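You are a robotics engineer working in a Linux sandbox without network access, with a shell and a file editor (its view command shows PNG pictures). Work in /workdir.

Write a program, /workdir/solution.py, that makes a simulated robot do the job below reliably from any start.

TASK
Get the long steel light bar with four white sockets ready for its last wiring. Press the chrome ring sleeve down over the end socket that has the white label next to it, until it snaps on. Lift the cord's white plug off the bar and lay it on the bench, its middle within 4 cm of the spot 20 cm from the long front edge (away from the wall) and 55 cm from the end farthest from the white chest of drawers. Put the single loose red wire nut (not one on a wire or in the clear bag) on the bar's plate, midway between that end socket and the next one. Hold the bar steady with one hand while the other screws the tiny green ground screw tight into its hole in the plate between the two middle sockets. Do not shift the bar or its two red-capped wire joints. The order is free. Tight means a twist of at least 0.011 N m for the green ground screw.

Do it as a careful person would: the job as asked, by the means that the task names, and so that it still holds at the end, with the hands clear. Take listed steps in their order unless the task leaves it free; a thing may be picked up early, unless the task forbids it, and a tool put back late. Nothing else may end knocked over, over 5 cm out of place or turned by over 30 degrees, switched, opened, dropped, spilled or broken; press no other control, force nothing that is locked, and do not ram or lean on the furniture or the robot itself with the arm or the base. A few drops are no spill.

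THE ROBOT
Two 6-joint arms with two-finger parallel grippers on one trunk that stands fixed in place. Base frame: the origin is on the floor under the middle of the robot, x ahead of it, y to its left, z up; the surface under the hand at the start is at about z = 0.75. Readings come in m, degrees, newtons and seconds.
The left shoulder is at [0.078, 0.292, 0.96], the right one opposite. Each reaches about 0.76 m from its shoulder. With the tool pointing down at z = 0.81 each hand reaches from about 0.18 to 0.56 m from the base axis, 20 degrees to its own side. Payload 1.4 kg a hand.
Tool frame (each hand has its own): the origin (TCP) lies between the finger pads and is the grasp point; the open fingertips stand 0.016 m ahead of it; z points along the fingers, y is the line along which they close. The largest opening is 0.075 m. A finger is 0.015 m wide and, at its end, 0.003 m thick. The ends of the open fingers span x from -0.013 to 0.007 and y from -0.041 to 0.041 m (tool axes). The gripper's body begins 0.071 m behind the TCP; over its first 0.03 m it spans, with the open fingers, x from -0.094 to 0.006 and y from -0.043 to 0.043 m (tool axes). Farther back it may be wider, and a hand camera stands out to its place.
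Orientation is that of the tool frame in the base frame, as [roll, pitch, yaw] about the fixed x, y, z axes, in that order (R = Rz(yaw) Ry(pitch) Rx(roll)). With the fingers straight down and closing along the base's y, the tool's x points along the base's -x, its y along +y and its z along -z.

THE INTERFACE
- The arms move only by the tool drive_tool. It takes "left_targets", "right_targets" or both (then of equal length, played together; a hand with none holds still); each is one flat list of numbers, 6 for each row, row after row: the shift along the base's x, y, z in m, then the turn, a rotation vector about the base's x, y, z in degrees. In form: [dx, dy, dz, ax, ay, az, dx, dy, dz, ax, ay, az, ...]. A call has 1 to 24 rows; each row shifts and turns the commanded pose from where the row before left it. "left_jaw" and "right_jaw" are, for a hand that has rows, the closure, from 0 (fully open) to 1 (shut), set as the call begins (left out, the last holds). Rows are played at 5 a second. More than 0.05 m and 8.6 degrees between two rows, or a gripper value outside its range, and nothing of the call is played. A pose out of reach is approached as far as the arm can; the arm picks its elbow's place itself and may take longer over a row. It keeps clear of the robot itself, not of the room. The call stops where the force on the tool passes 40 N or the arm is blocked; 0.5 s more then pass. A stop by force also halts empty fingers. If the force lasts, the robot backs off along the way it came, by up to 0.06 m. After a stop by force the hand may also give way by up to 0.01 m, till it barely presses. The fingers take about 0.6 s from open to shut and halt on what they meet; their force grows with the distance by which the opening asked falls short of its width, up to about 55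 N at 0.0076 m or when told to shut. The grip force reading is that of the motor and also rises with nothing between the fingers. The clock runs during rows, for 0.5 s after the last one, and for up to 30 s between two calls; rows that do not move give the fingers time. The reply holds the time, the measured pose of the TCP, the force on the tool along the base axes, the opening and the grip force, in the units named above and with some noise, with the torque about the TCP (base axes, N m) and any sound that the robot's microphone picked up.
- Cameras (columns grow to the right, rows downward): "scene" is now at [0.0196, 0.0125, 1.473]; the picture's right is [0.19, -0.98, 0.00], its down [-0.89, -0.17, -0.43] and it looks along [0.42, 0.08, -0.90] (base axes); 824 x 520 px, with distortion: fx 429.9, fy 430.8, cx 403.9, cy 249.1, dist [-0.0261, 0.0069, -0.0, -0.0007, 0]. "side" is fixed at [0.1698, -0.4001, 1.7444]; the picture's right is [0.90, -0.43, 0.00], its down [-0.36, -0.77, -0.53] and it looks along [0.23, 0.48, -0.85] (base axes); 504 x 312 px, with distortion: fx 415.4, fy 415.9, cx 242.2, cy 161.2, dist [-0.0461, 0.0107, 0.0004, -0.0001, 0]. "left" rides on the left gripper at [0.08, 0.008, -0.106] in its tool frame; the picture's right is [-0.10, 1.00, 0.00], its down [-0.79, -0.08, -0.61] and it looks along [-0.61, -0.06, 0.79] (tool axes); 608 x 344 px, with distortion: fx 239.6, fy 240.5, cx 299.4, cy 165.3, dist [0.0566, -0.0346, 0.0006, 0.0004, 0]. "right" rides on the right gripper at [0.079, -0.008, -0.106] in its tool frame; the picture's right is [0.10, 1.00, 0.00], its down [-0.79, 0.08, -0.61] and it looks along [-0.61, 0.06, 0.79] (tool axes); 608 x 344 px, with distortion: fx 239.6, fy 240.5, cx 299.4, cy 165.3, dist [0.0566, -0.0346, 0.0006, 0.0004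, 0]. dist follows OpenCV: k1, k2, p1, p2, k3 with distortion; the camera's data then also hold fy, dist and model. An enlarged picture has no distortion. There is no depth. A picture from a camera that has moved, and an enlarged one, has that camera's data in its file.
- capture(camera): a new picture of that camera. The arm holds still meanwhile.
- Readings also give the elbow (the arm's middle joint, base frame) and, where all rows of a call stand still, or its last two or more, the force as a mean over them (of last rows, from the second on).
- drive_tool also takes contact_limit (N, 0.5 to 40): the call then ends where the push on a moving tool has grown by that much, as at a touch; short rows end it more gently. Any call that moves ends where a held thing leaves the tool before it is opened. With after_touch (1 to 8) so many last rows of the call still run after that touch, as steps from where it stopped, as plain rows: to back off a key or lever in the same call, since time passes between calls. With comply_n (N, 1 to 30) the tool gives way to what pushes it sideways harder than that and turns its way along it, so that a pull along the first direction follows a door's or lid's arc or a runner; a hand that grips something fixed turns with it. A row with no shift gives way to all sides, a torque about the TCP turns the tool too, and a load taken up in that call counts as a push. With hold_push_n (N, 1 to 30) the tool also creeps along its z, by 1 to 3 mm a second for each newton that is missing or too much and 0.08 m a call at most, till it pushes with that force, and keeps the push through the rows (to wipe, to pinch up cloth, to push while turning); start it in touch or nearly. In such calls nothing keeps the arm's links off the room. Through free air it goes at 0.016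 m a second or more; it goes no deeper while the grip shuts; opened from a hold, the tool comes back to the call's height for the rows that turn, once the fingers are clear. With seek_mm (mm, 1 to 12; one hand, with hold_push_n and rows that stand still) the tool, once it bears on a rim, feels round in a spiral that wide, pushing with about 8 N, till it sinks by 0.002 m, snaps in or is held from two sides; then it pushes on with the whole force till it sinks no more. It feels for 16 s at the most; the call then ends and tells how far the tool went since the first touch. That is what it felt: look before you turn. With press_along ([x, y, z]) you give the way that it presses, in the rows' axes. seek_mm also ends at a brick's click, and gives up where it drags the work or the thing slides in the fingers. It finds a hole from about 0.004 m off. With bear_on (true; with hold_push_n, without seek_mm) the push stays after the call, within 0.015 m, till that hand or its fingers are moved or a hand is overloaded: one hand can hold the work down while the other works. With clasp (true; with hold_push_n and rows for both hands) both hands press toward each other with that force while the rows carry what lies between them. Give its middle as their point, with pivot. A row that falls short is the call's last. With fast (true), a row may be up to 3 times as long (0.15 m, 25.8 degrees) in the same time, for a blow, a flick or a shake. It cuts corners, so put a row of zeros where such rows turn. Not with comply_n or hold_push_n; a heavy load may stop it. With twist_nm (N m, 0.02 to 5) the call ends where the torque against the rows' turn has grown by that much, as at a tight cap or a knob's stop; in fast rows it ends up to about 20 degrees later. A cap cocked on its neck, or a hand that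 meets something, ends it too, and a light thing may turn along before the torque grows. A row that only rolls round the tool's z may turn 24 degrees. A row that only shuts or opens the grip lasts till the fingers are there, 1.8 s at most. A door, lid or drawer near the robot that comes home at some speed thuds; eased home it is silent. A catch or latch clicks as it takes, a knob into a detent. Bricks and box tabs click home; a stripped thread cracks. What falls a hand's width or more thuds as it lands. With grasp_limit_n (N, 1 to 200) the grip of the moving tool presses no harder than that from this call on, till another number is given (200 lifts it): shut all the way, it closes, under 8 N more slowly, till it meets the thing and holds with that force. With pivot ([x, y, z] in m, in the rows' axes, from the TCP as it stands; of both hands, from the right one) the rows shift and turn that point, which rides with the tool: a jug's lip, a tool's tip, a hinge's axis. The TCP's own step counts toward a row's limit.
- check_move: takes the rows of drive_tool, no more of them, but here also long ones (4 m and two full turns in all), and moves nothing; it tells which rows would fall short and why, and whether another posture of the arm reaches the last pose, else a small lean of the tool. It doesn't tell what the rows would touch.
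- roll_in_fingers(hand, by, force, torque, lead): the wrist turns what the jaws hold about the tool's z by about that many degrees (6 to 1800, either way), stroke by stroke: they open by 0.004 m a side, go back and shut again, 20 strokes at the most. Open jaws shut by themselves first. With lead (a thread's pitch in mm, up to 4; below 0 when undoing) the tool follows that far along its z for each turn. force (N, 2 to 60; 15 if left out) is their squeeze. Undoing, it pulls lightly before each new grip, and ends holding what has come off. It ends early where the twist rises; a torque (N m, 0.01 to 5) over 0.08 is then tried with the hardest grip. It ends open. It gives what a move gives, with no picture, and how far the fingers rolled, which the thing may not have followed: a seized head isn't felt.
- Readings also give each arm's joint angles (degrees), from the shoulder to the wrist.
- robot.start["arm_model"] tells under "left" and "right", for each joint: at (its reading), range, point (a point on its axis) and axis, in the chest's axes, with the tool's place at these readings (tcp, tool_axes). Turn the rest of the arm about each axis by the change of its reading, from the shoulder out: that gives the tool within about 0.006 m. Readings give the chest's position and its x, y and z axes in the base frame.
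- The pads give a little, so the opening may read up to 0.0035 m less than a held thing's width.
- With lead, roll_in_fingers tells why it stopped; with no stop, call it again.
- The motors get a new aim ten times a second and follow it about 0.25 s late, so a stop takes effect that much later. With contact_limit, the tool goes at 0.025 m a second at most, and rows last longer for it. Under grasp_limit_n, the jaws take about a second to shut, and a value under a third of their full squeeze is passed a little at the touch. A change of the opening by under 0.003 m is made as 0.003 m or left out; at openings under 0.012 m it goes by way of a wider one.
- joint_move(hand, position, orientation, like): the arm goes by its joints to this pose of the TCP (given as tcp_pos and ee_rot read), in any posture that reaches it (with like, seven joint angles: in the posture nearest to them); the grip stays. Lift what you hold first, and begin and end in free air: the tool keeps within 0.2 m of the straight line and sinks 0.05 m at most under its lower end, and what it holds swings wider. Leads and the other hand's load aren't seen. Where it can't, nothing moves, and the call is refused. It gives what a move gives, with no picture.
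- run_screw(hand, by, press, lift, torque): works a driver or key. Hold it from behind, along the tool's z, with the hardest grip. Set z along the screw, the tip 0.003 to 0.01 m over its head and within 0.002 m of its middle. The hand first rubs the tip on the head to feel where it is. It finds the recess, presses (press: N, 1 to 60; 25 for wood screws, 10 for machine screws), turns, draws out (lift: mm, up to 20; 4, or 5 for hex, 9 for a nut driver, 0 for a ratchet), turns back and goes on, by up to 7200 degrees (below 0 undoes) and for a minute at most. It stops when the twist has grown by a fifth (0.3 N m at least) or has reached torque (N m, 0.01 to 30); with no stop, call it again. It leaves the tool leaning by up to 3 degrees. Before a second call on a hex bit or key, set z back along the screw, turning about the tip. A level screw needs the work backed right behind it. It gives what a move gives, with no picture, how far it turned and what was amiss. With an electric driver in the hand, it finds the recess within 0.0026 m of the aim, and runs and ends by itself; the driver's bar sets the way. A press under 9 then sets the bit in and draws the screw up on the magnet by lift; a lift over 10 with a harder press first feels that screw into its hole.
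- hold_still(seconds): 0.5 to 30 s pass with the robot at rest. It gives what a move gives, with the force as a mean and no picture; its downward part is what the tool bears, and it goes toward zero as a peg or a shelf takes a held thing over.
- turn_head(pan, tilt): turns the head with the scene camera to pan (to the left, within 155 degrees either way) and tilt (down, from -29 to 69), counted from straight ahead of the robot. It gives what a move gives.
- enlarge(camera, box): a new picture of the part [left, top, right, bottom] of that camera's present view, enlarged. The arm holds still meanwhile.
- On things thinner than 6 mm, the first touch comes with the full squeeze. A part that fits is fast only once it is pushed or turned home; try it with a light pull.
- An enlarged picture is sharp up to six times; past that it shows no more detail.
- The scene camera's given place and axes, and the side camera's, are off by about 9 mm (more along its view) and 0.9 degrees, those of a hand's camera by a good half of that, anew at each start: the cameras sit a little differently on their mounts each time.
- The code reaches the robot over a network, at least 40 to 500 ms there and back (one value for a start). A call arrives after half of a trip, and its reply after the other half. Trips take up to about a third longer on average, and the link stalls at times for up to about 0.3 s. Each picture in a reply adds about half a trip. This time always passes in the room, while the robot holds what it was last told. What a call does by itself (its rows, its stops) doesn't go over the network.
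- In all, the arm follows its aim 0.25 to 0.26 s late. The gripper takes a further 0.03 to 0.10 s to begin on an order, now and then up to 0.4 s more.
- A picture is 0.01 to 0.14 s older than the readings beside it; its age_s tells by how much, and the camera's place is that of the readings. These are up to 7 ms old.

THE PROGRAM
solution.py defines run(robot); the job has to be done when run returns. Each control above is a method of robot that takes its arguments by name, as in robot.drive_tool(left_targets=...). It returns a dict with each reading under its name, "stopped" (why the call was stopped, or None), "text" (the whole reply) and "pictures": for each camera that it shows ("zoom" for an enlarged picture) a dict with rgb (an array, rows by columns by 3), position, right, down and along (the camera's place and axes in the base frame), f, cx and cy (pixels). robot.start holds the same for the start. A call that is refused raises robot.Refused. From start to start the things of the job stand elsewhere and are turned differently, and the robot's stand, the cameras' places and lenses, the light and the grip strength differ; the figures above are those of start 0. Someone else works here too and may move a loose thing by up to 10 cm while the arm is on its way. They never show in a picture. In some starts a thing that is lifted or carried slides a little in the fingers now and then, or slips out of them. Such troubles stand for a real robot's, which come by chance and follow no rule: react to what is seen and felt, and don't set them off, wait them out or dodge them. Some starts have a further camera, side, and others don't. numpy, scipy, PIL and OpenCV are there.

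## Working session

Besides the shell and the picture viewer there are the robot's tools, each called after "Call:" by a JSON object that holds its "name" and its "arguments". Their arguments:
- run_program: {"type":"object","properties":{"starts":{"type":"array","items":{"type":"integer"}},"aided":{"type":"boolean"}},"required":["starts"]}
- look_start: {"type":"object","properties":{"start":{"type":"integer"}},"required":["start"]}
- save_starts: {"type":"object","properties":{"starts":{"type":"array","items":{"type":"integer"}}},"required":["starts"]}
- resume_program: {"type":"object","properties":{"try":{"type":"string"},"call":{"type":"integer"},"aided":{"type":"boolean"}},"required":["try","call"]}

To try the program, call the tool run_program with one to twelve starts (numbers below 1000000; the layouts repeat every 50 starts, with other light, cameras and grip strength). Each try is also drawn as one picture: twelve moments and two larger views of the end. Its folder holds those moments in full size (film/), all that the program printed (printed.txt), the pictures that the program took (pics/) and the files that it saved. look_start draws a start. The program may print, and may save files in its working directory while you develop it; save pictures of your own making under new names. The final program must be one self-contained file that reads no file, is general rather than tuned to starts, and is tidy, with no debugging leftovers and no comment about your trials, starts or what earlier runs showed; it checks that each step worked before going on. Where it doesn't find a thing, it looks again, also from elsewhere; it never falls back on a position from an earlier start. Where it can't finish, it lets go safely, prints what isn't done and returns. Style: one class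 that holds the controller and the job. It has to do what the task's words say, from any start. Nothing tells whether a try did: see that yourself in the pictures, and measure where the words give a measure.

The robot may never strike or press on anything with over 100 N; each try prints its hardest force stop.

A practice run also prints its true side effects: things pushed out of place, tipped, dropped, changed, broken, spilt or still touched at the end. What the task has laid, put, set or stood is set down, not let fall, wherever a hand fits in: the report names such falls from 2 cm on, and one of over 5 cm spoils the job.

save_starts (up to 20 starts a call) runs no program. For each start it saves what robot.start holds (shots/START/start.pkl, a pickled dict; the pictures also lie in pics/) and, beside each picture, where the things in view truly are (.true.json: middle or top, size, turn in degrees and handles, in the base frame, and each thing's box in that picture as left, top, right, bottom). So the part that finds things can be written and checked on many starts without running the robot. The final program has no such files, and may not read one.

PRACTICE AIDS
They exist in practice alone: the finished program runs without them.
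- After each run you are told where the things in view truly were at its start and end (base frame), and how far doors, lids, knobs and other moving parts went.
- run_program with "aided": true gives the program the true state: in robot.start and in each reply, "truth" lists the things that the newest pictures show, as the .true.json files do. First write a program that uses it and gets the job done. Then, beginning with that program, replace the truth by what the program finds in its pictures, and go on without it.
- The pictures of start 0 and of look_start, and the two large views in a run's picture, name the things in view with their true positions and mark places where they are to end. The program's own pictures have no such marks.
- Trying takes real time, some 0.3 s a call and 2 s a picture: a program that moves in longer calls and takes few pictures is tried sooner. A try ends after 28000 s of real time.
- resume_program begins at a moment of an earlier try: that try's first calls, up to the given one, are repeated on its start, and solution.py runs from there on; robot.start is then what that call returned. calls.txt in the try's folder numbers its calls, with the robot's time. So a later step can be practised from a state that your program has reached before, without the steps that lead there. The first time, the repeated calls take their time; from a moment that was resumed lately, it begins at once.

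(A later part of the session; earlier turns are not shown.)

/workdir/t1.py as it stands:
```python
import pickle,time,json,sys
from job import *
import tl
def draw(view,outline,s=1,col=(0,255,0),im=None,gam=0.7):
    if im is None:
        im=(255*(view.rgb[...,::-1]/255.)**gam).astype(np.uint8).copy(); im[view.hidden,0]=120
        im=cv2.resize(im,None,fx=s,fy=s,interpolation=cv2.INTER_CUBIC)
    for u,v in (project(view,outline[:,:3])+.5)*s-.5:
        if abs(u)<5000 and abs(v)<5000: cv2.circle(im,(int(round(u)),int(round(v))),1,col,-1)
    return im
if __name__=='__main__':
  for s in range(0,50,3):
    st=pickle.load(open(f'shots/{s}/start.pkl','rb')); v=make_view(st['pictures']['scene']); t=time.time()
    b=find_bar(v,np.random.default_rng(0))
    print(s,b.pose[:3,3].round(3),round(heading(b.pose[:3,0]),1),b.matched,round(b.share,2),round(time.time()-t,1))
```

```bash
cd /workdir && sed -n 760,1170p job.py
```

```text
                break
        if arm.holds and reply["stopped"]:
            self.call("hold_still", seconds=1)
        if self.read(arm, "width") < 0.55 * arm.holds:
            arm.holds = 0.0
            raise Slipped(f"the {arm.name} hand has lost its hold")
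        return reply

    def move(self, arm, *goals, step=0.025, rest=1, **options):
        """Moves in straight lines through true poses."""
        rows, last = [], arm.reading
        for goal in goals:
            aim = self.as_read(arm, goal)
            way = difference(aim, last)
            count = int(np.ceil(max(size(way[:3]) / step, size(way[3:]) / min(0.12, 6 * step), 1)))
            rows, last = rows + [way / count] * count, aim
        return self.play(arm, rows + [STILL] * rest, **options)

    def settle(self, arm, goal, aside=1.0 * MM, height=1.0 * MM, tries=14):
        """Creeps up on a pose against the joints' friction; tells whether the fingertips got there."""
        for left in range(tries, -1, -1):
            miss, turn = tip_of(goal) - self.tip(arm), difference(goal, self.pose(arm))[3:]
            turn = turn * (size(turn) > np.radians(1.5))
            if size(miss[:2]) < aside and abs(miss[2]) < height and not turn.any():
                return True
            count = int(np.clip(size(miss) / (2 * MM), 3, 10))
            if left and self.play(arm, [0.6 * np.r_[miss, turn] / count] * count + [STILL])["stopped"]:
                raise Failed(f"the {arm.name} hand is held up")
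        return False

    def swing(self, arm, goal, **options):
        """Goes through free air by the joints, so that every pose on the way is in reach."""
        start, end = self.angles(arm), self.solve(arm, goal)[0]
        count = int(np.abs(end - start).max() / np.radians(4)) + 1
        poses = [forward(arm, start + (end - start) * k / count - arm.errors[:6])[0] for k in range(count + 1)]
        rows = []
        for before, after in zip(poses, poses[1:]):
            way = difference(after, before)
            parts = int(max(size(way[:3]) / 0.04, size(way[3:]) / 0.14)) + 1
            rows += [way / parts] * parts
        return self.play(arm, rows + [STILL], **options)

    def overhead(self, arm, pose):
        """A pose near this one that clears all on the bench and keeps the wrist away from the lamp at its back."""
        tip = tip_of(pose)
        if self.bar is not None:
            tip = tip - max(0, self.on_bar(tip)[1] + 0.01) * level(self.bearing(arm, tip))
        lean = np.degrees(np.arcsin(pose[:3, 2] @ level(self.bearing(arm, tip))))
        least = np.clip(max(150 * (size((tip - arm.points[0])[:2]) - 0.36), lean), 0, 25)
        return self.in_reach(arm, tool_at(tip, yaw_of(pose)), max(0, CLEAR - tip[2]), least)

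    def rise(self, arm, by):
        """Steers the fingertips straight up, out of touch."""
        start = self.tip(arm)
        for _ in range(16):
            way = self.tip(arm) - start
            if way[2] > by:
                return
            self.play(arm, [np.r_[np.clip(-0.5 * way[:2], -2 * MM, 2 * MM), 4 * MM, 0, 0, 0] / 4] * 4 + [STILL])
        raise Failed(f"the {arm.name} hand doesn't come free")

    def withdraw(self, arm, height=0.062):
        """Takes the fingertips up to about this height over the bench, drawing the wrist back on the way."""
        if self.tip(arm)[2] < BENCH + min(0.035, height - 0.012):
            self.rise(arm, 5 * MM)
        start = self.pose(arm)
        rise = BENCH + height - tip_of(start)[2]
        for _ in range(3):
            if self.tip(arm)[2] < BENCH + height - 0.008:
                self.move(arm, self.in_reach(arm, start, rise, 120 * rise), step=0.008)

    def travel(self, arm, goal, width=None):
        """Takes the hand up, across and down to the goal."""
        if size((tip_of(goal) - self.tip(arm))[:2]) > 0.02 or abs(wrap(yaw_of(goal) - yaw_of(self.pose(arm)))) > 15:
            self.withdraw(arm)
            if self.tip(arm)[2] < CLEAR - 0.015:
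                self.swing(arm, self.overhead(arm, self.pose(arm)))
            if tip_of(goal)[2] < CLEAR - 0.015:
                self.swing(arm, self.overhead(arm, goal), width=width)
        self.swing(arm, goal, width=width)

    def park(self, arm, aside=0.44):
        """Takes a hand up and to its own side, out of the head's view of the work."""
        tip = np.array([0.3, aside * np.sign(arm.points[0, 1]), BENCH + 0.2])
        if size(tip - self.tip(arm)) > 0.04:
            self.travel(arm, self.in_reach(arm, tool_at(tip, self.bearing(arm, tip))))

    def nudge(self, arm, height):
        """Shifts the hand's aim slowly up or down; the joints' friction swallows the first few millimetres."""
        count = int(np.clip(abs(height) / (0.7 * MM), 4, 10))
        self.play(arm, [np.r_[height / count * UP, 0, 0, 0]] * count + [STILL] * 2)

    def lower(self, arm, point, target, pace, tolerance):
        """Steers a point that rides with the tool slowly down to the target or to a touch; gives its miss then."""
        miss = put(self.pose(arm), point) - target
        slack, mark, sank = 12 * MM, miss[2], True
        for _ in range(50):
            if miss[2] < pace / 2 or slack < 0 or self.read(arm, "ft_force")[2] > 6:
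                break
            free = miss[2] > 2.5 * MM
            steer = np.clip(-0.5 * miss[:2], -2 * MM, 2 * MM) * (free or sank)
            down = np.clip(0.35 * miss[2], pace, 3 * MM) * (not free or size(miss[:2]) < tolerance + 0.15 * miss[2])
            if self.play(arm, [np.r_[steer, -down, 0, 0, 0] / 4] * 4 + [STILL])["stopped"]:
                break
            before, miss = miss, put(self.pose(arm), point) - target
            sank, slack = miss[2] < before[2] - 0.2 * MM, slack - down
            if miss[2] < mark - 0.7 * MM:
                slack, mark = 7 * MM + pace, miss[2]
        return miss

    def touch_down(self, arm):
        """Lowers the hand till it rests on something; gives its pose at the touch."""
        poses = [self.pose(arm)]
        for _ in range(10):
            self.nudge(arm, -5 * MM)
            poses.append(self.pose(arm))
            if len(poses) > 2 and tip_of(poses[-3])[2] - tip_of(poses[-1])[2] < 1.3 * MM:
                self.nudge(arm, 5 * MM)
                return poses[-3]
        raise Failed(f"the {arm.name} hand finds nothing to rest on")

    def grip(self, arm, force, narrowest, widest):
        """Shuts the fingers on something of about the expected width."""
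        self.play(arm, [STILL] * 7, 0, grasp_limit_n=force)
        width = float(self.read(arm, "width"))
        if not narrowest < width < widest:
            raise Slipped(f"the {arm.name} hand's grip has missed")
        arm.holds = width

    def release(self, arm, width):
        arm.holds = 0.0
        self.play(arm, [STILL] * 4, min(width, OPEN))

    def let_go(self, arm):
        """Sets down whatever the hand holds, opens it a little and draws it back."""
        with suppress(Failed):
            if arm.holds and self.tip(arm)[2] > BENCH + 0.015:
                depth = self.tip(arm)[2] - BENCH - 3 * MM
                self.move(arm, rigid(-depth * UP) @ self.pose(arm), step=0.004, contact_limit=5)
        self.release(arm, float(self.read(arm, "width")) + (0.014 if arm.holds else 0.004))
        with suppress(Failed):
            self.withdraw(arm)

    # ------------------------------------------------------------ the cameras

    def look(self, arm, at=None, zoom=1.0):
        """A picture from a hand, enlarged round a point if one is given."""
        if at is None:
            view = make_view(self.call("capture", camera=arm.name)["pictures"][arm.name])
        else:
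            whole = arm.whole
            whole.pose = self.pose(arm) @ arm.mount
            view = self.enlarged(arm.name, whole, at, zoom)
        view.pose = self.pose(arm) @ arm.mount
        hidden = np.zeros(view.hidden.shape, np.uint8)
        for hull in gripper_hulls(float(self.read(arm, "width"))):
            corners = cv2.convexHull(project(view, put(self.pose(arm), hull)).astype(np.int32))
            cv2.fillConvexPoly(hidden, corners, 1)
        view.hidden = cv2.dilate(hidden, np.ones((5, 5))) > 0
        return view

    def enlarged(self, camera, whole, at, zoom):
        frame = np.array(whole.rgb.shape[1::-1])
        corner = np.clip(project(whole, at) - frame / zoom / 2, 0, frame - frame / zoom)
        box = np.r_[corner, corner + frame / zoom].round().astype(int).tolist()
        return make_view(self.call("enlarge", camera=camera, box=box)["pictures"]["zoom"])

    def plain_ground_poses(self, arm):
        """Some unlike poses over the bar from which the fingertips show against bright bench, the best first."""
        grey = self.overview.rgb.astype(np.float32).mean(2)
        patch = np.array([(x, y) for x in range(-20, 21, 2) for y in range(-20, 21, 2)])
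        eye, options, chosen = Record(**vars(arm.whole)), [], []
        for x, lean, swivel in product(np.arange(-0.2, 0.26, 0.025), (15, 22, 29, 36), (1, 0.5, 0)):
            tip = put(self.bar, [x, 0, 0.11])
            bearing = self.bearing(arm, tip)
            pose = tool_at(tip - 0.02 * level(bearing), swivel * bearing, lean, bearing)
            eye.pose = pose @ arm.mount
            ground = on_level(eye, project(eye, put(pose, PAD_CORNERS))[:, None] + patch, BENCH)
            shade = sample(grey, project(self.overview, ground))
            merit = shade.min() / (shade.mean() + 20) - 0.002 * abs(bearing) - 0.003 * lean
            options.append(Record(pose=pose, merit=merit, ground=ground.mean(1), beyond=rigid(0.015 * level(bearing))))
        for option in sorted(options, key=lambda option: -option.merit):
            unlike = all(size(option.ground - other.ground) > 0.025 for other in chosen)
            if len(chosen) < 8 and unlike and self.reachable(arm, option.beyond @ option.pose):
                chosen.append(option)
        return [option.pose for option in chosen]

    def calibrate(self, arm):
        """Finds where the camera truly sits from the open fingers' corners, and then where the hand is."""
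        sights = [None, None]
        for pose in self.plain_ground_poses(arm):
            self.travel(arm, pose, OPEN)
            view = self.look(arm, put(self.pose(arm), PAD_CORNERS.mean(0)), 2.6)
            view.pose = arm.lens
            for k, guess in enumerate(project(view, PAD_CORNERS)):
                pixel = pad_corner(view, guess, 1 - 2 * k)
                if pixel is not None:
                    sights[k] = rays(view, pixel) / size(rays(view, pixel))
            if any(sight is None for sight in sights):
                continue
            normal = np.cross(*sights) / size(np.cross(*sights))
            turn = spin(np.cross(normal, normal * [1, 0, 1]))
            across = [np.eye(3) - np.outer(turn @ sight, turn @ sight) for sight in sights]
            place = np.linalg.solve(sum(across), sum(a @ corner for a, corner in zip(across, PAD_CORNERS)))
            if abs(normal[1]) < 0.04 and size(place - arm.lens[:3, 3]) < 0.035:
                arm.mount = rigid(place, turn @ arm.lens[:3, :3])
                arm.calibrated = self.locate(arm).located
                if arm.calibrated:
                    return
        raise Failed(f"the {arm.name} hand's camera can't be calibrated")

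    def locate(self, arm, view=None):
        """Learns the arm's errors from how the bar lies in the hand's picture; gives the picture."""
        view = view or self.look(arm)
        angles, pose = self.angles(arm), self.pose(arm)
        travel = np.abs(angles - arm.errors[:6] - arm.seen_at)
        drift = np.r_[np.radians(0.1) + 0.012 * travel, np.full(3, 0.3 * MM + 0.002 * travel[:4].max())]
        doubt = arm.doubt + np.diag(drift ** 2)
        jacobian = np.c_[forward(arm, angles)[1], np.eye(6, 3)]
        spread = np.linalg.cholesky(jacobian @ doubt @ jacobian.T)
        outline = bar_outline(self.bar, view)
        for wider, count in ((1, 40000 if size(spread[:3]) > 0.012 else 6000), (2, 60000)):
            result = fit(view, outline, pose[:3, 3], wider * spread, self.random, count)
            if result.matched >= 50 and result.share > 0.42:
                break
        else:
            view.located = False
            return view
        truly = np.linalg.inv(result.motion) @ pose
        gain = doubt @ jacobian.T @ np.linalg.inv(jacobian @ doubt @ jacobian.T)
        for _ in range(3):
            arm.errors = arm.errors + gain @ difference(truly, self.pose(arm))
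        arm.doubt = np.linalg.inv(np.linalg.inv(doubt) + 0.2 * jacobian.T @ result.information @ jacobian)
        arm.seen_at = self.angles(arm) - arm.errors[:6]
        view.pose, view.located = self.pose(arm) @ arm.mount, True
        return view

    def head_view(self, at, zoom):
        """A picture from the head as it looks at the work, enlarged round a point and set right by the bar."""
        view = self.enlarged("scene", self.head, at, zoom)
        view.pose = self.head.pose
        for wider in (1, 4) if self.bar is not None else ():
            spread = wider * np.diag([3, 3, 0, 0, 0, 8]) * MM
            best = best_fit(view, bar_outline, [self.bar], spread, self.random, 4000 * wider, 1)
            if best.matched > 100 and best.share > 0.5:
                if size(best.twist[:3]) > 8 * MM:  # More than the head's play: the bar itself has been moved.
                    self.bar = best.pose
                view.pose = self.bar @ np.linalg.inv(best.pose) @ view.pose
                break
        return view

    def turn_head(self, pan, tilt):
        self.call("turn_head", pan=pan, tilt=tilt)
        return make_view(self.call("capture", camera="scene")["pictures"]["scene"])

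    # ------------------------------------------------------------ finding things

    def find_the_bar(self):
        """Finds the bar, which from then on is the frame for the head's camera and both hands."""
        for pan, tilt, aside in ((0, 62, 0.44), (0, 52, 0.5), (20, 58, 0.5), (-20, 58, 0.5)):
            for arm in (self.left, self.right):
                self.park(arm, aside)
            self.gaze, self.head = dict(pan=pan, tilt=tilt), self.turn_head(pan, tilt)
            rough = find_bar(self.head, self.random)
            self.overview = self.head_view(rough[:3, 3], 2.2)
            best = fit_bar(self.overview, [rough], 2.5 * MM, self.random, 8000)
            if best.matched > 300 and best.share > 0.55:
                self.bar = rigid([*best.pose[:2, 3], BENCH], about_z(heading(best.pose[:3, 0])))
                self.head.pose = self.overview.pose = self.bar @ np.linalg.inv(best.pose) @ self.overview.pose
                return True
        raise Failed("the light bar isn't to be seen")

    def find_the_spot(self):
        """Measures the plug's spot from the bench's edges, which show to either side of the robot."""
        views, spread = [self.head], np.diag([12, 12, 8, 15, 15, 15]) * MM
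        for aside in (0.44, 0.25):
            for arm, pan in ((self.left, 50), (self.right, -50)):
                self.park(arm, aside)
                view = self.turn_head(pan, 54)
                best = best_fit(view, bar_outline, [self.bar], spread, self.random, 30000, 1)
                if best.matched > 120:
                    view.pose = self.bar @ np.linalg.inv(best.pose) @ view.pose
                    views.append(view)
            self.call("turn_head", **self.gaze)
            self.spot = find_spot(views)
            if self.spot is not None:
                return
        raise Failed("the bench's edges aren't to be seen")

    def find_nut(self, view, near, reach, _):
        """The pose of the loose wire nut, or None. Those on wires and in the bag lie in pairs."""
        favour = 0.04
        if reach < 0.05:
            favour = 0.2 if upright(self.nut.pose) else -0.2
        nuts = find_nuts(view, favour)

        def merit(nut):
            paired = any(0 < size(nut.pose[:3, 3] - other.pose[:3, 3]) < 0.035 for other in nuts)
            return nut.share + 0.2 * upright(nut.pose) - 0.3 * paired

        free = [nut for nut in nuts if size(nut.pose[:3, 3] - near) < reach
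                and size((nut.pose[:3, 3] - self.right.points[0])[:2]) < 0.66
                and all(size(nut.pose[:3, 3] - other) > 0.014 for other in self.other_nuts)]
        loose = max(free, key=merit, default=None)
        if loose is None or not self.other_nuts and merit(loose) < 0.8:
            return None
        self.other_nuts = self.other_nuts or [nut.pose[:3, 3] for nut in nuts if nut is not loose]
        return loose.pose

    def seek(self, thing):
        """Looks for a thing with the head and then, from several sides, with its hand."""
        arm, known = thing.arm, thing.pose is not None
        near = (thing.pose if known else self.bar)[:3, 3]
        self.park(arm)
        for zoom, reach in ((4, 0.14), (2.2, 0.4), (1.4, 0.55))[0 if known else 1:]:
            found = thing.find(self.head_view(near, zoom), near, reach, self.random)
            if found is not None:
                thing.pose = found
                return
        for aside in (0, -0.1, 0.1):
            bearing = self.bearing(arm, near) + 200 * aside
            tip = near + aside * level(bearing + 90) - 0.05 * level(bearing)
            self.travel(arm, self.overhead(arm, tool_at(tip, self.bearing(arm, tip))), OPEN)
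            found = thing.find(self.locate(arm), near, 0.25, self.random)
            if found is not None:
                thing.pose = found
                return
        raise Failed(f"the {thing.name} isn't to be seen")

    def close_in(self, thing, grasp, width, heights, least=0):
        """Brings the open fingers down to the last of these heights over their grasp, following the thing."""
        arm = thing.arm
        for _ in range(6):
            self.travel(arm, self.in_reach(arm, grasp(thing.pose), heights[0], least), width)
            for height in heights[1:]:
                self.locate(arm)
                place = thing.pose[:3, 3]
                seen = thing.find(self.look(arm, place, thing.zoom), place, 0.04, self.random)
                if seen is None:
                    self.seek(thing)
                    break
                thing.pose = seen
                if size((seen[:3, 3] - place)[:2]) > 0.012:
                    break
                goal = self.in_reach(arm, grasp(seen), height)
                if size(difference(goal, self.pose(arm))[:3]) > 0.03:
                    self.move(arm, rigid(4 * MM * UP) @ goal, step=0.01)
                self.settle(arm, goal, 1.2 * MM, 1.5 * MM + 0.1 * height)
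            else:
                return
        raise Failed(f"the hand can't get at the {thing.name}")

    def on_bar(self, point):
        return put(np.linalg.inv(self.bar), point)

    # ------------------------------------------------------------ the plug

    def draw_through(self, along):
        """Draws the plug by its cord along the plate, from this place to beyond the leads that arch over it."""
        arm, yaw = self.left, heading(self.bar[:3, 0])
        grip_at = -38 * MM if along > 0.05 else min(along - 0.145, -0.135)
        cord = put(self.bar, [grip_at, -0.033, PLATE])
        self.travel(arm, self.in_reach(arm, tool_at(cord, yaw), 0.06), 0.02)
        for height in (0.028, 0.012, 1.5 * MM):
            self.locate(arm)
            seen = find_cord(self.look(arm, cord, 2.5), self.bar, grip_at)
            if seen is None and height > 0.02:
                raise Slipped("the cord isn't to be seen on the plate")
            cord = cord if seen is None else seen
            self.settle(arm, self.in_reach(arm, tool_at(cord, yaw), height), 1.3 * MM, 1.5 * MM + 0.1 * height)
        self.grip(arm, 20, 2.5 * MM, 9 * MM)
        end = grip_at - (along - PAST_THE_LEADS) - 5 * MM
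        for x, z in ((grip_at - 4 * MM, 0.015), (grip_at - 0.025, 0.016), (end, 0.016), (end, 0.005)):
            if x >= end:
                goal = self.in_reach(arm, tool_at(put(self.bar, [x, -0.038, z]), yaw))
                if self.move(arm, goal, step=0.006)["stopped"]:
                    raise Failed("the plug is caught")
        self.release(arm, 0.02)

    def carry_plug(self):
        """Lifts the plug, carries it low over the cord and lays it on its spot."""
        arm = self.left

        def grasp(plug):
            yaw = heading(plug[:3, 0])
            yaw += 180 * (abs(wrap(yaw - self.bearing(arm, plug[:3, 3]))) > 105)
            away = self.on_bar(plug[:3, 3])[1] > -0.06
            return tool_at(plug[:3, 3] - 3.5 * MM * UP, yaw, 5 * away, yaw + 90)

        self.close_in(self.plug, grasp, 0.032, (0.06, 0.02, 0))
        self.grip(arm, 25, 0.017, 0.028)
        start, middle = self.pose(arm), self.plug.pose[:3, 3]
        turn = np.radians(wrap(self.bearing(arm, self.spot) - 80 - yaw_of(start)))
        way = self.spot + PLUG_MIDDLE * UP - middle
        for share, height in ((0, 0.032), (0.1, 0.032), (0.5, 0.032), (1, 0.025), (1, 0.004)):
            goal = motion(np.r_[share * way, 0, 0, share * turn], middle) @ start
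            self.move(arm, self.in_reach(arm, goal, height), step=0.008)
        self.locate(arm)
        self.lower(arm, TIP * UP, tip_of(goal) - MM * UP, 2 * MM, 5 * MM)
        self.release(arm, 0.042)
        self.plug.pose = rigid(self.spot + PLUG_MIDDLE * UP)

    def lay_plug(self):
        """One round of work on the plug; tells whether it was found lying on its spot."""
        if self.spot is None:
            self.find_the_spot()
        self.ready(self.left)
        if self.plug.pose is None:
            self.seek(self.plug)  # The wide look is too coarse to tell which way round the plug lies.
        self.seek(self.plug)
        middle = self.plug.pose[:3, 3]
```

```bash
cd /workdir && sed -n 1170,1571p job.py
```

```text
        middle = self.plug.pose[:3, 3]
        if size((middle - self.spot)[:2]) < 0.022:
            return True
        along, across, _ = self.on_bar(middle)
        if along > PAST_THE_LEADS + 0.014 and abs(across) < 0.06:
            self.draw_through(along)
            self.plug.pose = self.bar @ rigid([PAST_THE_LEADS, -0.02, PLUG_MIDDLE], about_z(45))
        else:
            self.carry_plug()
        return False

    # ------------------------------------------------------------ the ground screw

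    def hold_bar(self):
        """Takes the bar's front flange in the right hand."""
        arm = self.right
        grasp = tool_at(put(self.bar, FLANGE), heading(self.bar[:3, 0]))
        self.travel(arm, self.in_reach(arm, grasp, 0.07), 0.016)
        self.locate(arm)
        self.move(arm, self.in_reach(arm, grasp, 0.024), step=0.01)
        for height in (0.011, 0.003):
            self.locate(arm)
            self.settle(arm, self.in_reach(arm, grasp, height), MM, 1.5 * MM)
        self.grip(arm, 25, 0.5 * MM, 5 * MM)

    def measure_screw(self, guess, normal=None, tilts=(0,)):
        """The pose of the screw's top, or None. It lies at one of these tilts from the guess.

        With a normal, it is taken to lie on that plane through the guess.
        """
        view = self.look(self.left, guess[:3, 3], 8)
        turns = [guess[:3, :3] @ about_z(yaw) @ spin([0, np.radians(tilt), 0])
                 for tilt in tilts for yaw in range(0, 360 if tilt % 180 else 60, 20)]
        top, eye = fit_screw(view, guess[:3, 3], turns, 0.1 if any(tilts) else 0.015, self.random), view.pose[:3, 3]
        if top is not None and normal is not None:
            top[:3, 3] = eye + (top[:3, 3] - eye) * ((guess[:3, 3] - eye) @ normal) / ((top[:3, 3] - eye) @ normal)
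        return top

    def pinch_pose(self, place, yaw, point=PINCH, lean=SCREW_LEAN):
        """The left hand's pose for the screw, with a point that rides with it at this place."""
        pose = self.in_reach(self.left, tool_at(place, yaw, lean))
        return rigid(place - put(pose, point)) @ pose

    def measure_head(self, normal=None):
        """Looks at the screw as it rests between the open fingers; gives the place for the pinch."""
        top = self.measure_screw(self.screw.pose, normal)
        if top is None:
            raise Slipped("the screw isn't between the fingers")
        self.screw.pose[:3, 3] = top[:3, 3]
        return np.r_[put(top, SCREW_HEAD)[:2], top[2, 3] - screw_height(self.screw.pose) + SCREW_JUT * upright(top)]

    def screw_in_hand(self, held, normal):
        """The pose of the screw's top in the tool's frame, given that it has moved on a plane if at all."""
        pose = self.pose(self.left)
        top = self.measure_screw(pose @ held, normal, (0, 20))
        held = held if top is None else np.linalg.inv(pose) @ top
        return rigid(put(held, SCREW_HEAD) * [0, -1, 0]) @ held

    def approach_screw(self):
        """Brings the open fingers just over the screw, to close on two flats of its head or across it if it lies."""
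        def grasp(screw):
            return self.pinch_pose(screw[:3, 3] - (SCREW_HEIGHT - SCREW_JUT) * UP, yaw, lean=lean)

        self.seek(self.screw)
        along, across, _ = self.on_bar(self.screw.pose[:3, 3])
        if 0.012 < along < 0.075 and -0.1 < across < 0.02:
            raise Failed("the screw lies under the leads")
        yaw, lean = self.bearing(self.left, self.screw.pose[:3, 3]), SCREW_LEAN
        if abs(across) < 0.06:
            yaw = heading(self.bar[:3, 0]) + np.mean(STROKE)
        self.close_in(self.screw, grasp, 0.016, (0.04, 0.02))
        top = self.measure_screw(self.screw.pose, tilts=SCREW_RESTS)
        if top is None:
            raise Slipped("the screw can't be made out")
        if 30 < tilt_of(top) < 150:
            shank = heading(-top[:3, 2])
            yaw = shank + 180 * (abs(wrap(shank - yaw)) > 100)
        else:
            yaw += wrap(heading(top[:3, 0]) - yaw, 60)
        if tilt_of(top) > 150 and across < -0.1:
            lean += 13  # On its head, it must be turned farther before it tips over.
        self.close_in(self.screw, grasp, 0.016, (0.04, 0.02, 0.009))
        if not upright(top):
            self.screw.pose[:3, :3] = top[:3, :3]

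    def pick_screw(self):
        """Takes the screw by its head, the fingertips just off the ground; gives its top's pose in the tool's frame."""
        arm = self.left
        self.lower(arm, PINCH, self.measure_head() - MM * UP, 1.5 * MM, 1.5 * MM)
        floor = put(self.touch_down(arm), PINCH)[2]
        self.screw.pose[2, 3] = floor + screw_height(self.screw.pose)
        for _ in range(16):
            target = self.measure_head(UP)
            miss = put(self.pose(arm), PINCH) - target
            if -0.9 * MM < miss[2] < 0.6 * MM and size(miss[:2]) < 1.6 * MM:
                self.grip(arm, 30, 5 * MM, 9.5 * MM)
                if put(self.pose(arm), PINCH)[2] > floor + 0.4 * MM or not upright(self.screw.pose):
                    return self.screw_in_hand(np.linalg.inv(self.pose(arm)) @ self.screw.pose, UP)
                self.release(arm, 0.016)
                continue
            if miss[2] < 0.6 * MM or size(miss[:2]) > 1.2 * MM + 0.3 * miss[2]:
                self.rise(arm, 2 * MM - min(miss[2], MM))
            self.lower(arm, PINCH, target, 0.7 * MM, 0.7 * MM)
            self.nudge(arm, 2 * MM)
        raise Failed("the fingers don't come to rest at the screw's head")

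    def stand_screw(self, held):
        """Sets a tilted screw down on the free bench: upright, or else so that the next grip can turn it up."""
        arm = self.left
        place = np.r_[arm.points[0, :2], BENCH] + 0.3 * level(20)  # Here the hand can lean far either way.
        _, away, up = (tool_at(place, 90, SCREW_LEAN) @ held)[:3, 2]
        tilt = wrap(heading([up, -away]) - 30) + 30
        pose = tool_at(place, 90, SCREW_LEAN - min(tilt, 63)) if tilt > -17 else tool_at(place, -70, SCREW_LEAN)
        self.travel(arm, self.in_reach(arm, pose, 0.035))
        self.settle(arm, self.in_reach(arm, pose, 0.012), 3 * MM, 3 * MM)
        self.touch_down(arm)
        self.nudge(arm, 5 * MM)
        self.release(arm, 0.02)
        self.screw.pose = rigid(put(self.pose(arm), held[:3, 3]))

    def turn_screw(self, point, yaw, **options):
        """Turns the left hand about the upright through a point that rides with it, to this yaw on the bar."""
        pose = self.pose(self.left)
        turn = wrap(yaw + heading(self.bar[:3, 0]) - yaw_of(pose))
        angles = np.radians(np.linspace(0, turn, int(abs(turn) / 5) + 2)[1:])
        goals = [motion(np.r_[0, 0, 0, 0, 0, angle], put(pose, point)) @ pose for angle in angles]
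        return self.move(self.left, *goals, step=0.02, rest=2, **options)

    def thread_holds(self):
        """Pulls the screw lightly and straight up: a thread that has caught keeps the hand down."""
        arm, start = self.left, self.tip(self.left)[2]
        pose, jacobian = forward(arm, self.angles(arm))
        one_newton = np.r_[UP, np.cross(pose[:3, :3] @ PINCH, UP)]
        give = jacobian @ (jacobian.T @ one_newton / JOINT_STIFFNESS)
        for _ in range(7):
            self.play(arm, [give / 6] * 6 + [STILL] * 2)
            if self.tip(arm)[2] > start + 3 * MM:
                return False
            if self.read(arm, "ft_force")[2] < -4.2:
                break
        self.play(arm, [-give / 3] * 10 + [STILL] * 2)
        return True

    def set_on_hole(self, point, offset):
        """Stands the screw's tip on the plate so that it covers the hole as the hand's camera sees it."""
        arm, hole = self.left, put(self.bar, GROUND_HOLE) + offset

        def sighted(height):
            """The point at this height over the plate that lies in line with the hole."""
            sight = put(self.pose(arm), arm.mount[:3, 3]) - hole
            return hole + height * sight / sight[2]

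        for tries in range(5):
            if tries:
                self.rise(arm, 4 * MM)
            for height in (3.5 * MM, 0.8 * MM):
                self.locate(arm)
                self.lower(arm, point, sighted(self.plate_error) + height * UP, 0.6 * MM, 0.5 * MM)
            self.touch_down(arm)
            self.locate(arm)
            place = put(self.pose(arm), point)
            self.plate_error = np.clip(place[2] - hole[2], -3 * MM, 3 * MM)
            if size((place - sighted(self.plate_error))[:2]) < 1.8 * MM:
                return

    def start_screw(self, held):
        """Brings the screw to its hole and turns it there till the thread catches."""
        arm, hole, yaw = self.left, put(self.bar, GROUND_HOLE), heading(self.bar[:3, 0]) + STROKE[0]
        point, side = put(held, -SCREW_HEIGHT * UP), np.sign(self.on_bar(self.tip(arm))[1])
        self.withdraw(arm, 0.034)
        self.swing(arm, self.pinch_pose(put(self.bar, [GROUND_HOLE[0], side * 0.06, 0.032]), yaw - 25, point))
        self.withdraw(arm, 0.036)
        self.swing(arm, self.pinch_pose(hole + 0.028 * UP, yaw, point))
        self.screw.pose = rigid(hole + 5 * MM * UP)
        self.locate(arm)
        self.move(arm, self.pinch_pose(hole + 0.016 * UP, yaw, point), step=0.006)
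        for forth, aside in ((0, 0), (0, 0), (1.5, 0), (-1.5, 0), (0, 1.5), (0, -1.5)):
            held = self.screw_in_hand(held, level(yaw))
            if tilt_of(self.pinch_pose(hole, yaw) @ held) > 10:
                self.stand_screw(held)
                raise Slipped("the screw has tilted in the fingers")
            point = put(held, -SCREW_HEIGHT * UP)
            self.settle(arm, self.pinch_pose(hole + 0.009 * UP, yaw, point), 1.5 * MM, 2.5 * MM)
            self.set_on_hole(point, about_z(yaw) @ [forth, aside, 0] * MM)
            self.turn_screw(point, STROKE[1])
            if self.thread_holds():
                self.screw.pose = rigid(put(self.pose(arm), held[:3, 3]))
                return
            self.rise(arm, 5 * MM)
            self.turn_screw(point, STROKE[0])
        raise Failed("the screw's thread doesn't catch")

    def twist_screw(self, head, yaw):
        """Grips the screw's head and turns it to this yaw on the bar; tells whether its twist stopped the hand."""
        self.grip(self.left, 30, 5 * MM, 9.5 * MM)
        point = put(np.linalg.inv(self.pose(self.left)), head) * [1, 0, 1]
        return "torque" in (self.turn_screw(point, yaw, twist_nm=0.1)["stopped"] or "")

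    def tighten_screw(self):
        """Turns the screw stroke by stroke till it stops the hand, and stops it again in a fresh grip."""
        arm, misses = self.left, 0
        for _ in range(30):
            self.nudge(arm, 5 * MM)
            self.release(arm, 0.016)
            self.nudge(arm, 9 * MM)
            self.turn_screw(PINCH, STROKE[0])
            head = self.measure_head()
            self.lower(arm, PINCH, head + 2 * MM * UP, 1.5 * MM, 0.8 * MM)
            self.nudge(arm, -3 * MM)
            try:
                if self.twist_screw(head, STROKE[1]):
                    self.release(arm, 0.016)
                    if self.twist_screw(head, yaw_of(self.pose(arm)) - heading(self.bar[:3, 0]) - 19):
                        self.release(arm, 0.016)
                        return
            except Slipped:
                misses += 1
                if misses == 4:
                    raise
        raise Failed("the screw doesn't come tight")

    def screw_in(self):
        """One round of work on the screw: stands it up, or starts it in its hole if need be and tightens it."""
        arm, hole = self.left, put(self.bar, GROUND_HOLE)
        self.approach_screw()
        held = self.pick_screw()
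        if not upright(self.screw.pose):
            self.stand_screw(held)
            return False
        if size(self.screw.pose[:3, 3] - hole) > 0.012 or not self.thread_holds():
            self.start_screw(held)
        self.tighten_screw()
        self.rise(arm, 4 * MM)
        top = self.measure_screw(self.screw.pose)
        self.withdraw(arm)
        return top is not None and size(top[:3, 3] - hole) < 0.012

    def drive_screw(self):
        """Holds the bar with the right hand for as long as the left one works on the screw."""
        for arm in (self.left, self.right):
            self.ready(arm)
        self.hold_bar()
        trouble = self.attempt(self.screw_in, 6, self.left)
        if trouble:
            raise Failed(trouble)
        self.let_go(self.right)
        return True

    # ------------------------------------------------------------ the sleeve

    def measure_sleeve(self, view, *guesses):
        """The sleeve's pose near one of these guesses, or None."""
        best = best_fit(view, sleeve_outline, guesses, np.diag([3, 3, 3, 60, 60, 0]) * MM, self.random, 6000, 1.5)
        return best.pose if best.matched > 50 and best.share > 0.45 else None

    def sleeve_on_socket(self):
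        """Looks at the end socket from above; gives the pose of the sleeve if it sits round it, or None."""
        arm, seat = self.right, put(self.bar, SLEEVE_SEAT)
        above = self.in_reach(arm, tool_at(seat + 0.06 * UP, self.bearing(arm, seat), 10))
        if size(tip_of(above) - self.tip(arm)) > 0.02:
            self.travel(arm, above, OPEN)
        self.locate(arm)
        seen = self.measure_sleeve(self.look(arm, seat, 2), *(rigid(seat + height * UP) for height in (0, 0.008, 0.016)))
        return seen if seen is not None and size((seen[:3, 3] - seat)[:2]) < 9 * MM else None

    def sleeve_grasp(self, sleeve):
        """The right hand's pose round the sleeve, with a lean that also reaches over the socket."""
        tip, above = sleeve[:3, 3] + 7 * MM * UP, put(self.bar, [SOCKETS[3], 0, SOCKET_TOP + 0.02])
        places = [(place, self.bearing(self.right, place)) for place in (tip, tip + 0.05 * UP, above)]
        return tool_at(tip, places[0][1], self.least_lean(self.right, places))

    def take_sleeve(self):
        """Shuts the fingers on the sleeve; gives its pose in the tool's frame."""
        self.grip(self.right, 35, 0.044, 0.053)
        return np.linalg.inv(self.pose(self.right)) @ self.sleeve.pose

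    def sleeve_in_hand(self, held):
        """The pose of the held sleeve in the tool's frame, as it is seen now."""
        self.locate(self.right)
        guess = self.pose(self.right) @ held
        seen = self.measure_sleeve(self.look(self.right, guess[:3, 3], 2), guess)
        return held if seen is None else np.linalg.inv(self.pose(self.right)) @ seen

    def fetch_sleeve(self):
        """Carries the sleeve from the bench and slips it over the socket; gives its pose in the tool's frame."""
        arm, top = self.right, put(self.bar, [SOCKETS[3], 0, SOCKET_TOP])
        self.seek(self.sleeve)
        self.close_in(self.sleeve, self.sleeve_grasp, OPEN, (0.06, 0.012, 0))
        held = self.take_sleeve()
        turn = about_z(self.bearing(arm, top) - yaw_of(self.pose(arm)))
        beside = top + 0.06 * level(heading(self.sleeve.pose[:3, 3] - top))

        def over(place, height):
            return self.in_reach(arm, rigid(place, turn) @ np.linalg.inv(held), height)

        self.move(arm, self.in_reach(arm, self.pose(arm), 0.025), over(beside, 0), step=0.008)
        held = self.sleeve_in_hand(held)
        for place in (beside, (beside + top) / 2, top):
            self.settle(arm, over(place, 0.017), 5 * MM, 3 * MM)
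        for _ in range(3):
            held = self.sleeve_in_hand(held)
            self.settle(arm, over(top, 0.007), 1.5 * MM, 2 * MM)
            self.locate(arm)
            if self.lower(arm, held[:3, 3], top - 0.01 * UP, 2 * MM, 2 * MM)[2] < 4 * MM:
                return held
            self.rise(arm, 0.012)
        raise Failed("the sleeve doesn't go over the socket")

    def press_sleeve(self):
        """Presses the sleeve down over the socket by the label; tells whether it has snapped on."""
        arm, seat = self.right, put(self.bar, SLEEVE_SEAT)
        self.ready(arm)
        loose = None if self.sleeve.pose is None else self.sleeve_on_socket()
        if loose is None:
            held = self.fetch_sleeve()
        else:
            self.sleeve.pose = loose
            self.settle(arm, self.sleeve_grasp(loose), 1.5 * MM, 2 * MM)
            held = self.take_sleeve()
        snapped = False
        for _ in range(45):
            miss = put(self.pose(arm), held[:3, 3]) - seat
            steer = np.clip(-0.5 * miss[:2], -MM, MM) * (miss[2] > 6 * MM)
            reply = self.play(arm, [np.r_[steer, -2 * MM, 0, 0, 0] / 4] * 4 + [STILL])
            snapped = "snap" in reply["text"]
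            if snapped or reply["stopped"] or miss[2] < -6 * MM:
                break
        snapped |= "snap" in self.play(arm, [np.r_[-MM * UP, 0, 0, 0]] * 8 + [STILL])["text"]
        self.play(arm, [np.r_[2 * MM * UP, 0, 0, 0]] * 7 + [STILL])
        self.release(arm, OPEN)
        self.withdraw(arm, 0.08)
        seen = self.sleeve_on_socket()
        return snapped and seen is not None and size(seen[:3, 3] - seat) < 4 * MM

    # ------------------------------------------------------------ the wire nut

    def place_nut(self):
        """One round of work on the wire nut; tells whether it was found on its spot."""
        arm, spot = self.right, put(self.bar, NUT_SPOT)
        self.ready(arm)
        self.seek(self.nut)
        if size((self.nut.pose[:3, 3] - spot)[:2]) < 0.015:
            return True

        def grasp(nut):
            yaw = self.bearing(arm, nut[:3, 3])
            tip = np.r_[nut[:2, 3], BENCH + (0.009 if upright(nut) else 0.003)]
            lean = self.least_lean(arm, [(tip, yaw), (spot + 0.03 * UP, self.bearing(arm, spot))])
            return tool_at(tip, yaw if upright(nut) else yaw + wrap(heading(nut[:3, 2]) - yaw, 180), lean)

        self.close_in(self.nut, grasp, 0.034, (0.06, 0.022, 0))
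        self.grip(arm, 15, 6 * MM, 16 * MM)
        start, foot = self.pose(arm), np.r_[self.nut.pose[:2, 3], BENCH]
        turn = np.radians(wrap(self.bearing(arm, spot) - yaw_of(start)))
        for share, height in ((0, 0.03), (0.1, 0.026), (1, 0.025)):
            goal = motion(np.r_[share * (spot - foot), 0, 0, share * turn], foot) @ start
            self.move(arm, self.in_reach(arm, goal, height), step=0.008)
        self.nut.pose = rigid(spot + NUT_HEIGHT / 2 * UP)
        self.locate(arm)
        self.settle(arm, self.in_reach(arm, goal, 0.006), 1.5 * MM, 2 * MM)
        self.lower(arm, TIP * UP, tip_of(goal) - 0.5 * MM * UP, MM, 2 * MM)
        self.release(arm, 0.034)
        return False

    # ------------------------------------------------------------ the job

    def ready(self, arm):
        """Makes sure that this hand's camera is calibrated and that the other hand is out of its way."""
        self.park(self.right if arm is self.left else self.left)
        if not arm.calibrated:
            self.calibrate(arm)

    def attempt(self, step, rounds, arm):
        """Repeats a hand's step till it finds its work done; gives the last trouble if it doesn't."""
        trouble = "it doesn't end up where it belongs"
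        for _ in range(rounds):
            try:
                if step():
                    return None
            except (Failed, self.robot.Refused) as error:
                trouble = str(error)
                self.let_go(arm)
        return trouble

    def run(self):
        for task, step, rounds, arm in (("The light bar isn't found", self.find_the_bar, 1, self.left),
                                        ("The plug isn't laid on its spot", self.lay_plug, 7, self.left),
                                        ("The ground screw isn't screwed tight", self.drive_screw, 2, self.right),
                                        ("The sleeve isn't snapped on", self.press_sleeve, 4, self.right),
                                        ("The wire nut isn't on the plate", self.place_nut, 5, self.right)):
            trouble = self.attempt(step, rounds, arm)
            if trouble:
                print(f"{task}: {trouble}.")
            if self.bar is None:
                print("Nothing of the job is done.")
                return
        for arm in (self.left, self.right):
            self.attempt(lambda: self.park(arm) or True, 1, arm)


def run(robot):
    Job(robot).run()
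```

```bash
cd /workdir && awk 'length>120 {print FILENAME":"NR": "length}' job.py; cat t31.py; ls runs | tail -14; cat dev.py | head -90
```

```text
job.py:249: 122
job.py:293: 121
job.py:299: 123
job.py:548: 125
job.py:758: 122
job.py:1432: 121
import sys,re
from dev import *
class U(pickle.Unpickler):
    def persistent_load(self,f): return None
# distance of the left wrist / forearm from the lamp shade
for run in map(int,sys.argv[1:]):
  for d in sorted(glob.glob(f'runs/{run:03d}_start*')):
    n=len(glob.glob(d+'/st/*.pkl')); rows=[]
    L=open(d+'/log.txt').read()
    marks=[(int(m[2]),m[1]) for m in re.finditer(r'^> (\w+) @(\d+)',L,re.M)]
    for c in range(6,n):
        try: s=U(open(f'{d}/st/{c}.pkl','rb')).load()
        except Exception: continue
        if s['bar'] is None: continue
        a=s['left']; shade=np.array([.635,.195,1.107])+(s['bar'][:3,3]-[.507,.0695,.75])
        q=inverse(a,a.reading,np.radians(s['now']['left_joint angles'])[JOINTS])[0]
        pose=np.eye(4); P=[]
        for p,ax,an in zip(a.points,a.axes,q-a.zero):
            P.append(put(pose,p)); pose=pose@motion(np.r_[0,0,0,an*ax],p)
        pts=np.vstack([np.linspace(P[k],P[k+1],12) for k in (2,3,4)])
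        dist=np.linalg.norm(pts-shade,axis=1); rows.append((dist.min(),c,[m for k,m in marks if k<c][-1],(pts[dist.argmin()]-shade)*1000))
    if rows:
        best={}
        for r in sorted(rows,key=lambda r:r[0]): best.setdefault(r[2],r)
        print(d[5:],(s['bar'][:2,3]*100).round(),[(round(r[0]*1000),r[1],r[2]) for r in list(best.values())[:3]],list(best.values())[0][3])
063_start2341
064_start2341
065_start2606
065_start2708
065_start2823
065_start2934
065_start3045
065_start3146
065_start3244
065_start3347
065_start3448
065_start3549
065_start3600
065_start3701
import sys,pickle,time,os,glob,hashlib,traceback
sys.path.insert(0,'/workdir')
import job
from job import *
from t1 import draw
np.set_printoptions(precision=1,suppress=True,linewidth=200,legacy='1.25')
LAST={}; CUR=[None]
LOG=open('log.txt','a') if os.getcwd()!='/workdir' else sys.stdout
def log(*a): print(*a,file=LOG,flush=True)
def say(*a): print(*a); LOG is sys.stdout or log(*a)
_fit=job.fit
def fit2(*a,**k):
    r=_fit(*a,**k); LAST['fit']=r; return r
job.fit=fit2
_best=job.best_fit
def best2(view,outline_of,*a,**k):
    r=_best(view,outline_of,*a,**k); j=CUR[0]; LAST['best']=r
    if j is not None and j.bar is not None:
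        j.snap(view,outline_of.__name__[:-8],outline_of(r.pose,view))
        log(f'  fit#{j.n}',outline_of.__name__[:-8],r.matched,round(r.share,2),j.B(r.pose[:3,3]),'yaw',round(wrap(heading(r.pose[:3,0])-heading(j.bar[:3,0]))),'tilt',round(np.degrees(np.arccos(min(1,r.pose[2,2])))))
    return r
job.best_fit=best2
_cord=job.find_cord
def cord2(view,bar,along):
    r=_cord(view,bar,along); j=CUR[0]
    if j: j.snap(view,'cord',pts=None if r is None else r+3*MM*UP); log(f'  cord#{j.n}',None if r is None else j.B(r))
    return r
job.find_cord=cord2
_nuts=job.find_nuts
def nuts2(view,favour):
    r=_nuts(view,favour); j=CUR[0]
    if j: j.snap(view,'nuts',pts=[n.pose[:3,3] for n in r] or None); log(f'  nuts#{j.n}',[(j.B(n.pose[:3,3]).tolist(),int(upright(n.pose)),round(n.share,2)) for n in r[:4]])
    return r
job.find_nuts=nuts2
_screw=job.find_screw
def screw2(view,*a):
    r=_screw(view,*a); j=CUR[0]
    if j: j.snap(view,'speck',pts=None if r is None else r[:3,3]); log(f'  speck#{j.n}',None if r is None else j.B(r[:3,3]))
    return r
job.find_screw=screw2
_line=job.strongest_line
def line2(*a):
    r=_line(*a); log('  line',round(heading(r[0]),2),round(r[1],4),round(r[2],1)); return r
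job.strongest_line=line2
TRACE='find_the_bar find_the_spot calibrate seek close_in draw_through carry_plug lay_plug hold_bar pick_screw start_screw tighten_screw drive_screw press_sleeve place_nut let_go thread_holds grip release lower settle turn_screw measure_screw rise withdraw set_on_hole nudge screw_in_hand touch_down screw_in fetch_sleeve sleeve_on_socket approach_screw stand_screw'.split()
BIG='lay_plug screw_in drive_screw press_sleeve place_nut'.split()
class Dev(Job):
    n=0; goal=None; PICS=True; plate_error=0.
    def B(s,p): return (s.on_bar(p)*1000).round(1)
    def snap(s,view,tag,outline=None,pts=None):
        s.n+=1
        im=draw(view,np.zeros((0,7)) if outline is None else outline)
        if pts is not None:
            for u,v in project(view,np.atleast_2d(pts)):
                if abs(u)<5000 and abs(v)<5000: cv2.drawMarker(im,(int(round(u)),int(round(v))),(255,0,255),cv2.MARKER_CROSS,12,1)
        cv2.imwrite(f'd{s.n:03d}_{tag}.jpg',im)
        if tag!='loc' or not view.located: pickle.dump((view,s.bar),open(f'd{s.n:03d}_{tag}.pkl','wb'))
    def locate(s,arm,view=None):
        t=time.time(); v=super().locate(arm,view); r=LAST['fit']
        log(f'  locate#{s.n+1}',arm.name,'' if v.located else 'FAILED',r.matched,round(r.share,2),'tw',(r.twist[:3]*1000).round(1),np.degrees(r.twist[3:]).round(1),'tip',s.B(s.tip(arm)),round(time.time()-t,1))
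        s.snap(v,'loc',bar_outline(s.bar,v)); return v
    def call(s,control,**k):
        r=super().call(control,**k); b=brief(r)
        if r.get('stopped') or 'heard' in r['text']: log('  !! call',s.calls,r.get('stopped'),'|',b)
        return r
    def state(s,arm): 
        P=s.pose(arm); return f"{arm.name[0].upper()} tip {s.B(s.tip(arm))} yaw {wrap(yaw_of(P)-heading(s.bar[:3,0])):.0f} lean {np.degrees(np.arccos(min(1,-P[2,2]))):.0f} w {1000*float(s.read(arm,'width')):.1f} Fz {s.read(arm,'ft_force')[2]}"
    def __init__(s,robot):
        super().__init__(robot); s.calls=0; s.robot=Proxy(robot,s); CUR[0]=s; s.truth={}; s.note(robot.start)
    def note(s,r):
        for t in r.get('truth',[]) or []:
            if t['name'] in NAMES and 'centre' in t: s.truth[t['name']]=t
    def T(s,name):
        t=s.truth.get(name); b=s.truth.get('vanity light bar')
        if not t or not b: return None
        if not hasattr(s,'tb'): s.tb=rigid(np.r_[b['centre'][:2],.75]+[-.00025,.0005,0],about_z(-84.2))
        return (put(np.linalg.inv(s.tb),t['centre'])*1000).round().astype(int).tolist(),t.get('yaw'),t.get('tilt')
    def dump(s):
        os.makedirs('st',exist_ok=True)
        d={k:v for k,v in s.__dict__.items() if k not in('robot','goal','plug','screw','sleeve','nut')}
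        d['poses']={k:getattr(s,k).pose for k in('plug','screw','sleeve','nut')}
        d['now']={k:v for k,v in s.now.items() if k not in('pictures','truth')}
        class P(pickle.Pickler):
            def persistent_id(self,o):
                if isinstance(o,np.ndarray) and o.size>100000:
                    if id(o) not in HEAVY:
                        f=f'/workdir/heavy/{hashlib.md5(o.tobytes()).hexdigest()}.npy'; HEAVY[id(o)]=(o,f)
                        if not os.path.exists(f): np.save(f,o)
                    return HEAVY[id(o)][1]
        with open(f'st/{s.calls}.pkl','wb') as f: P(f).dump(d)
```

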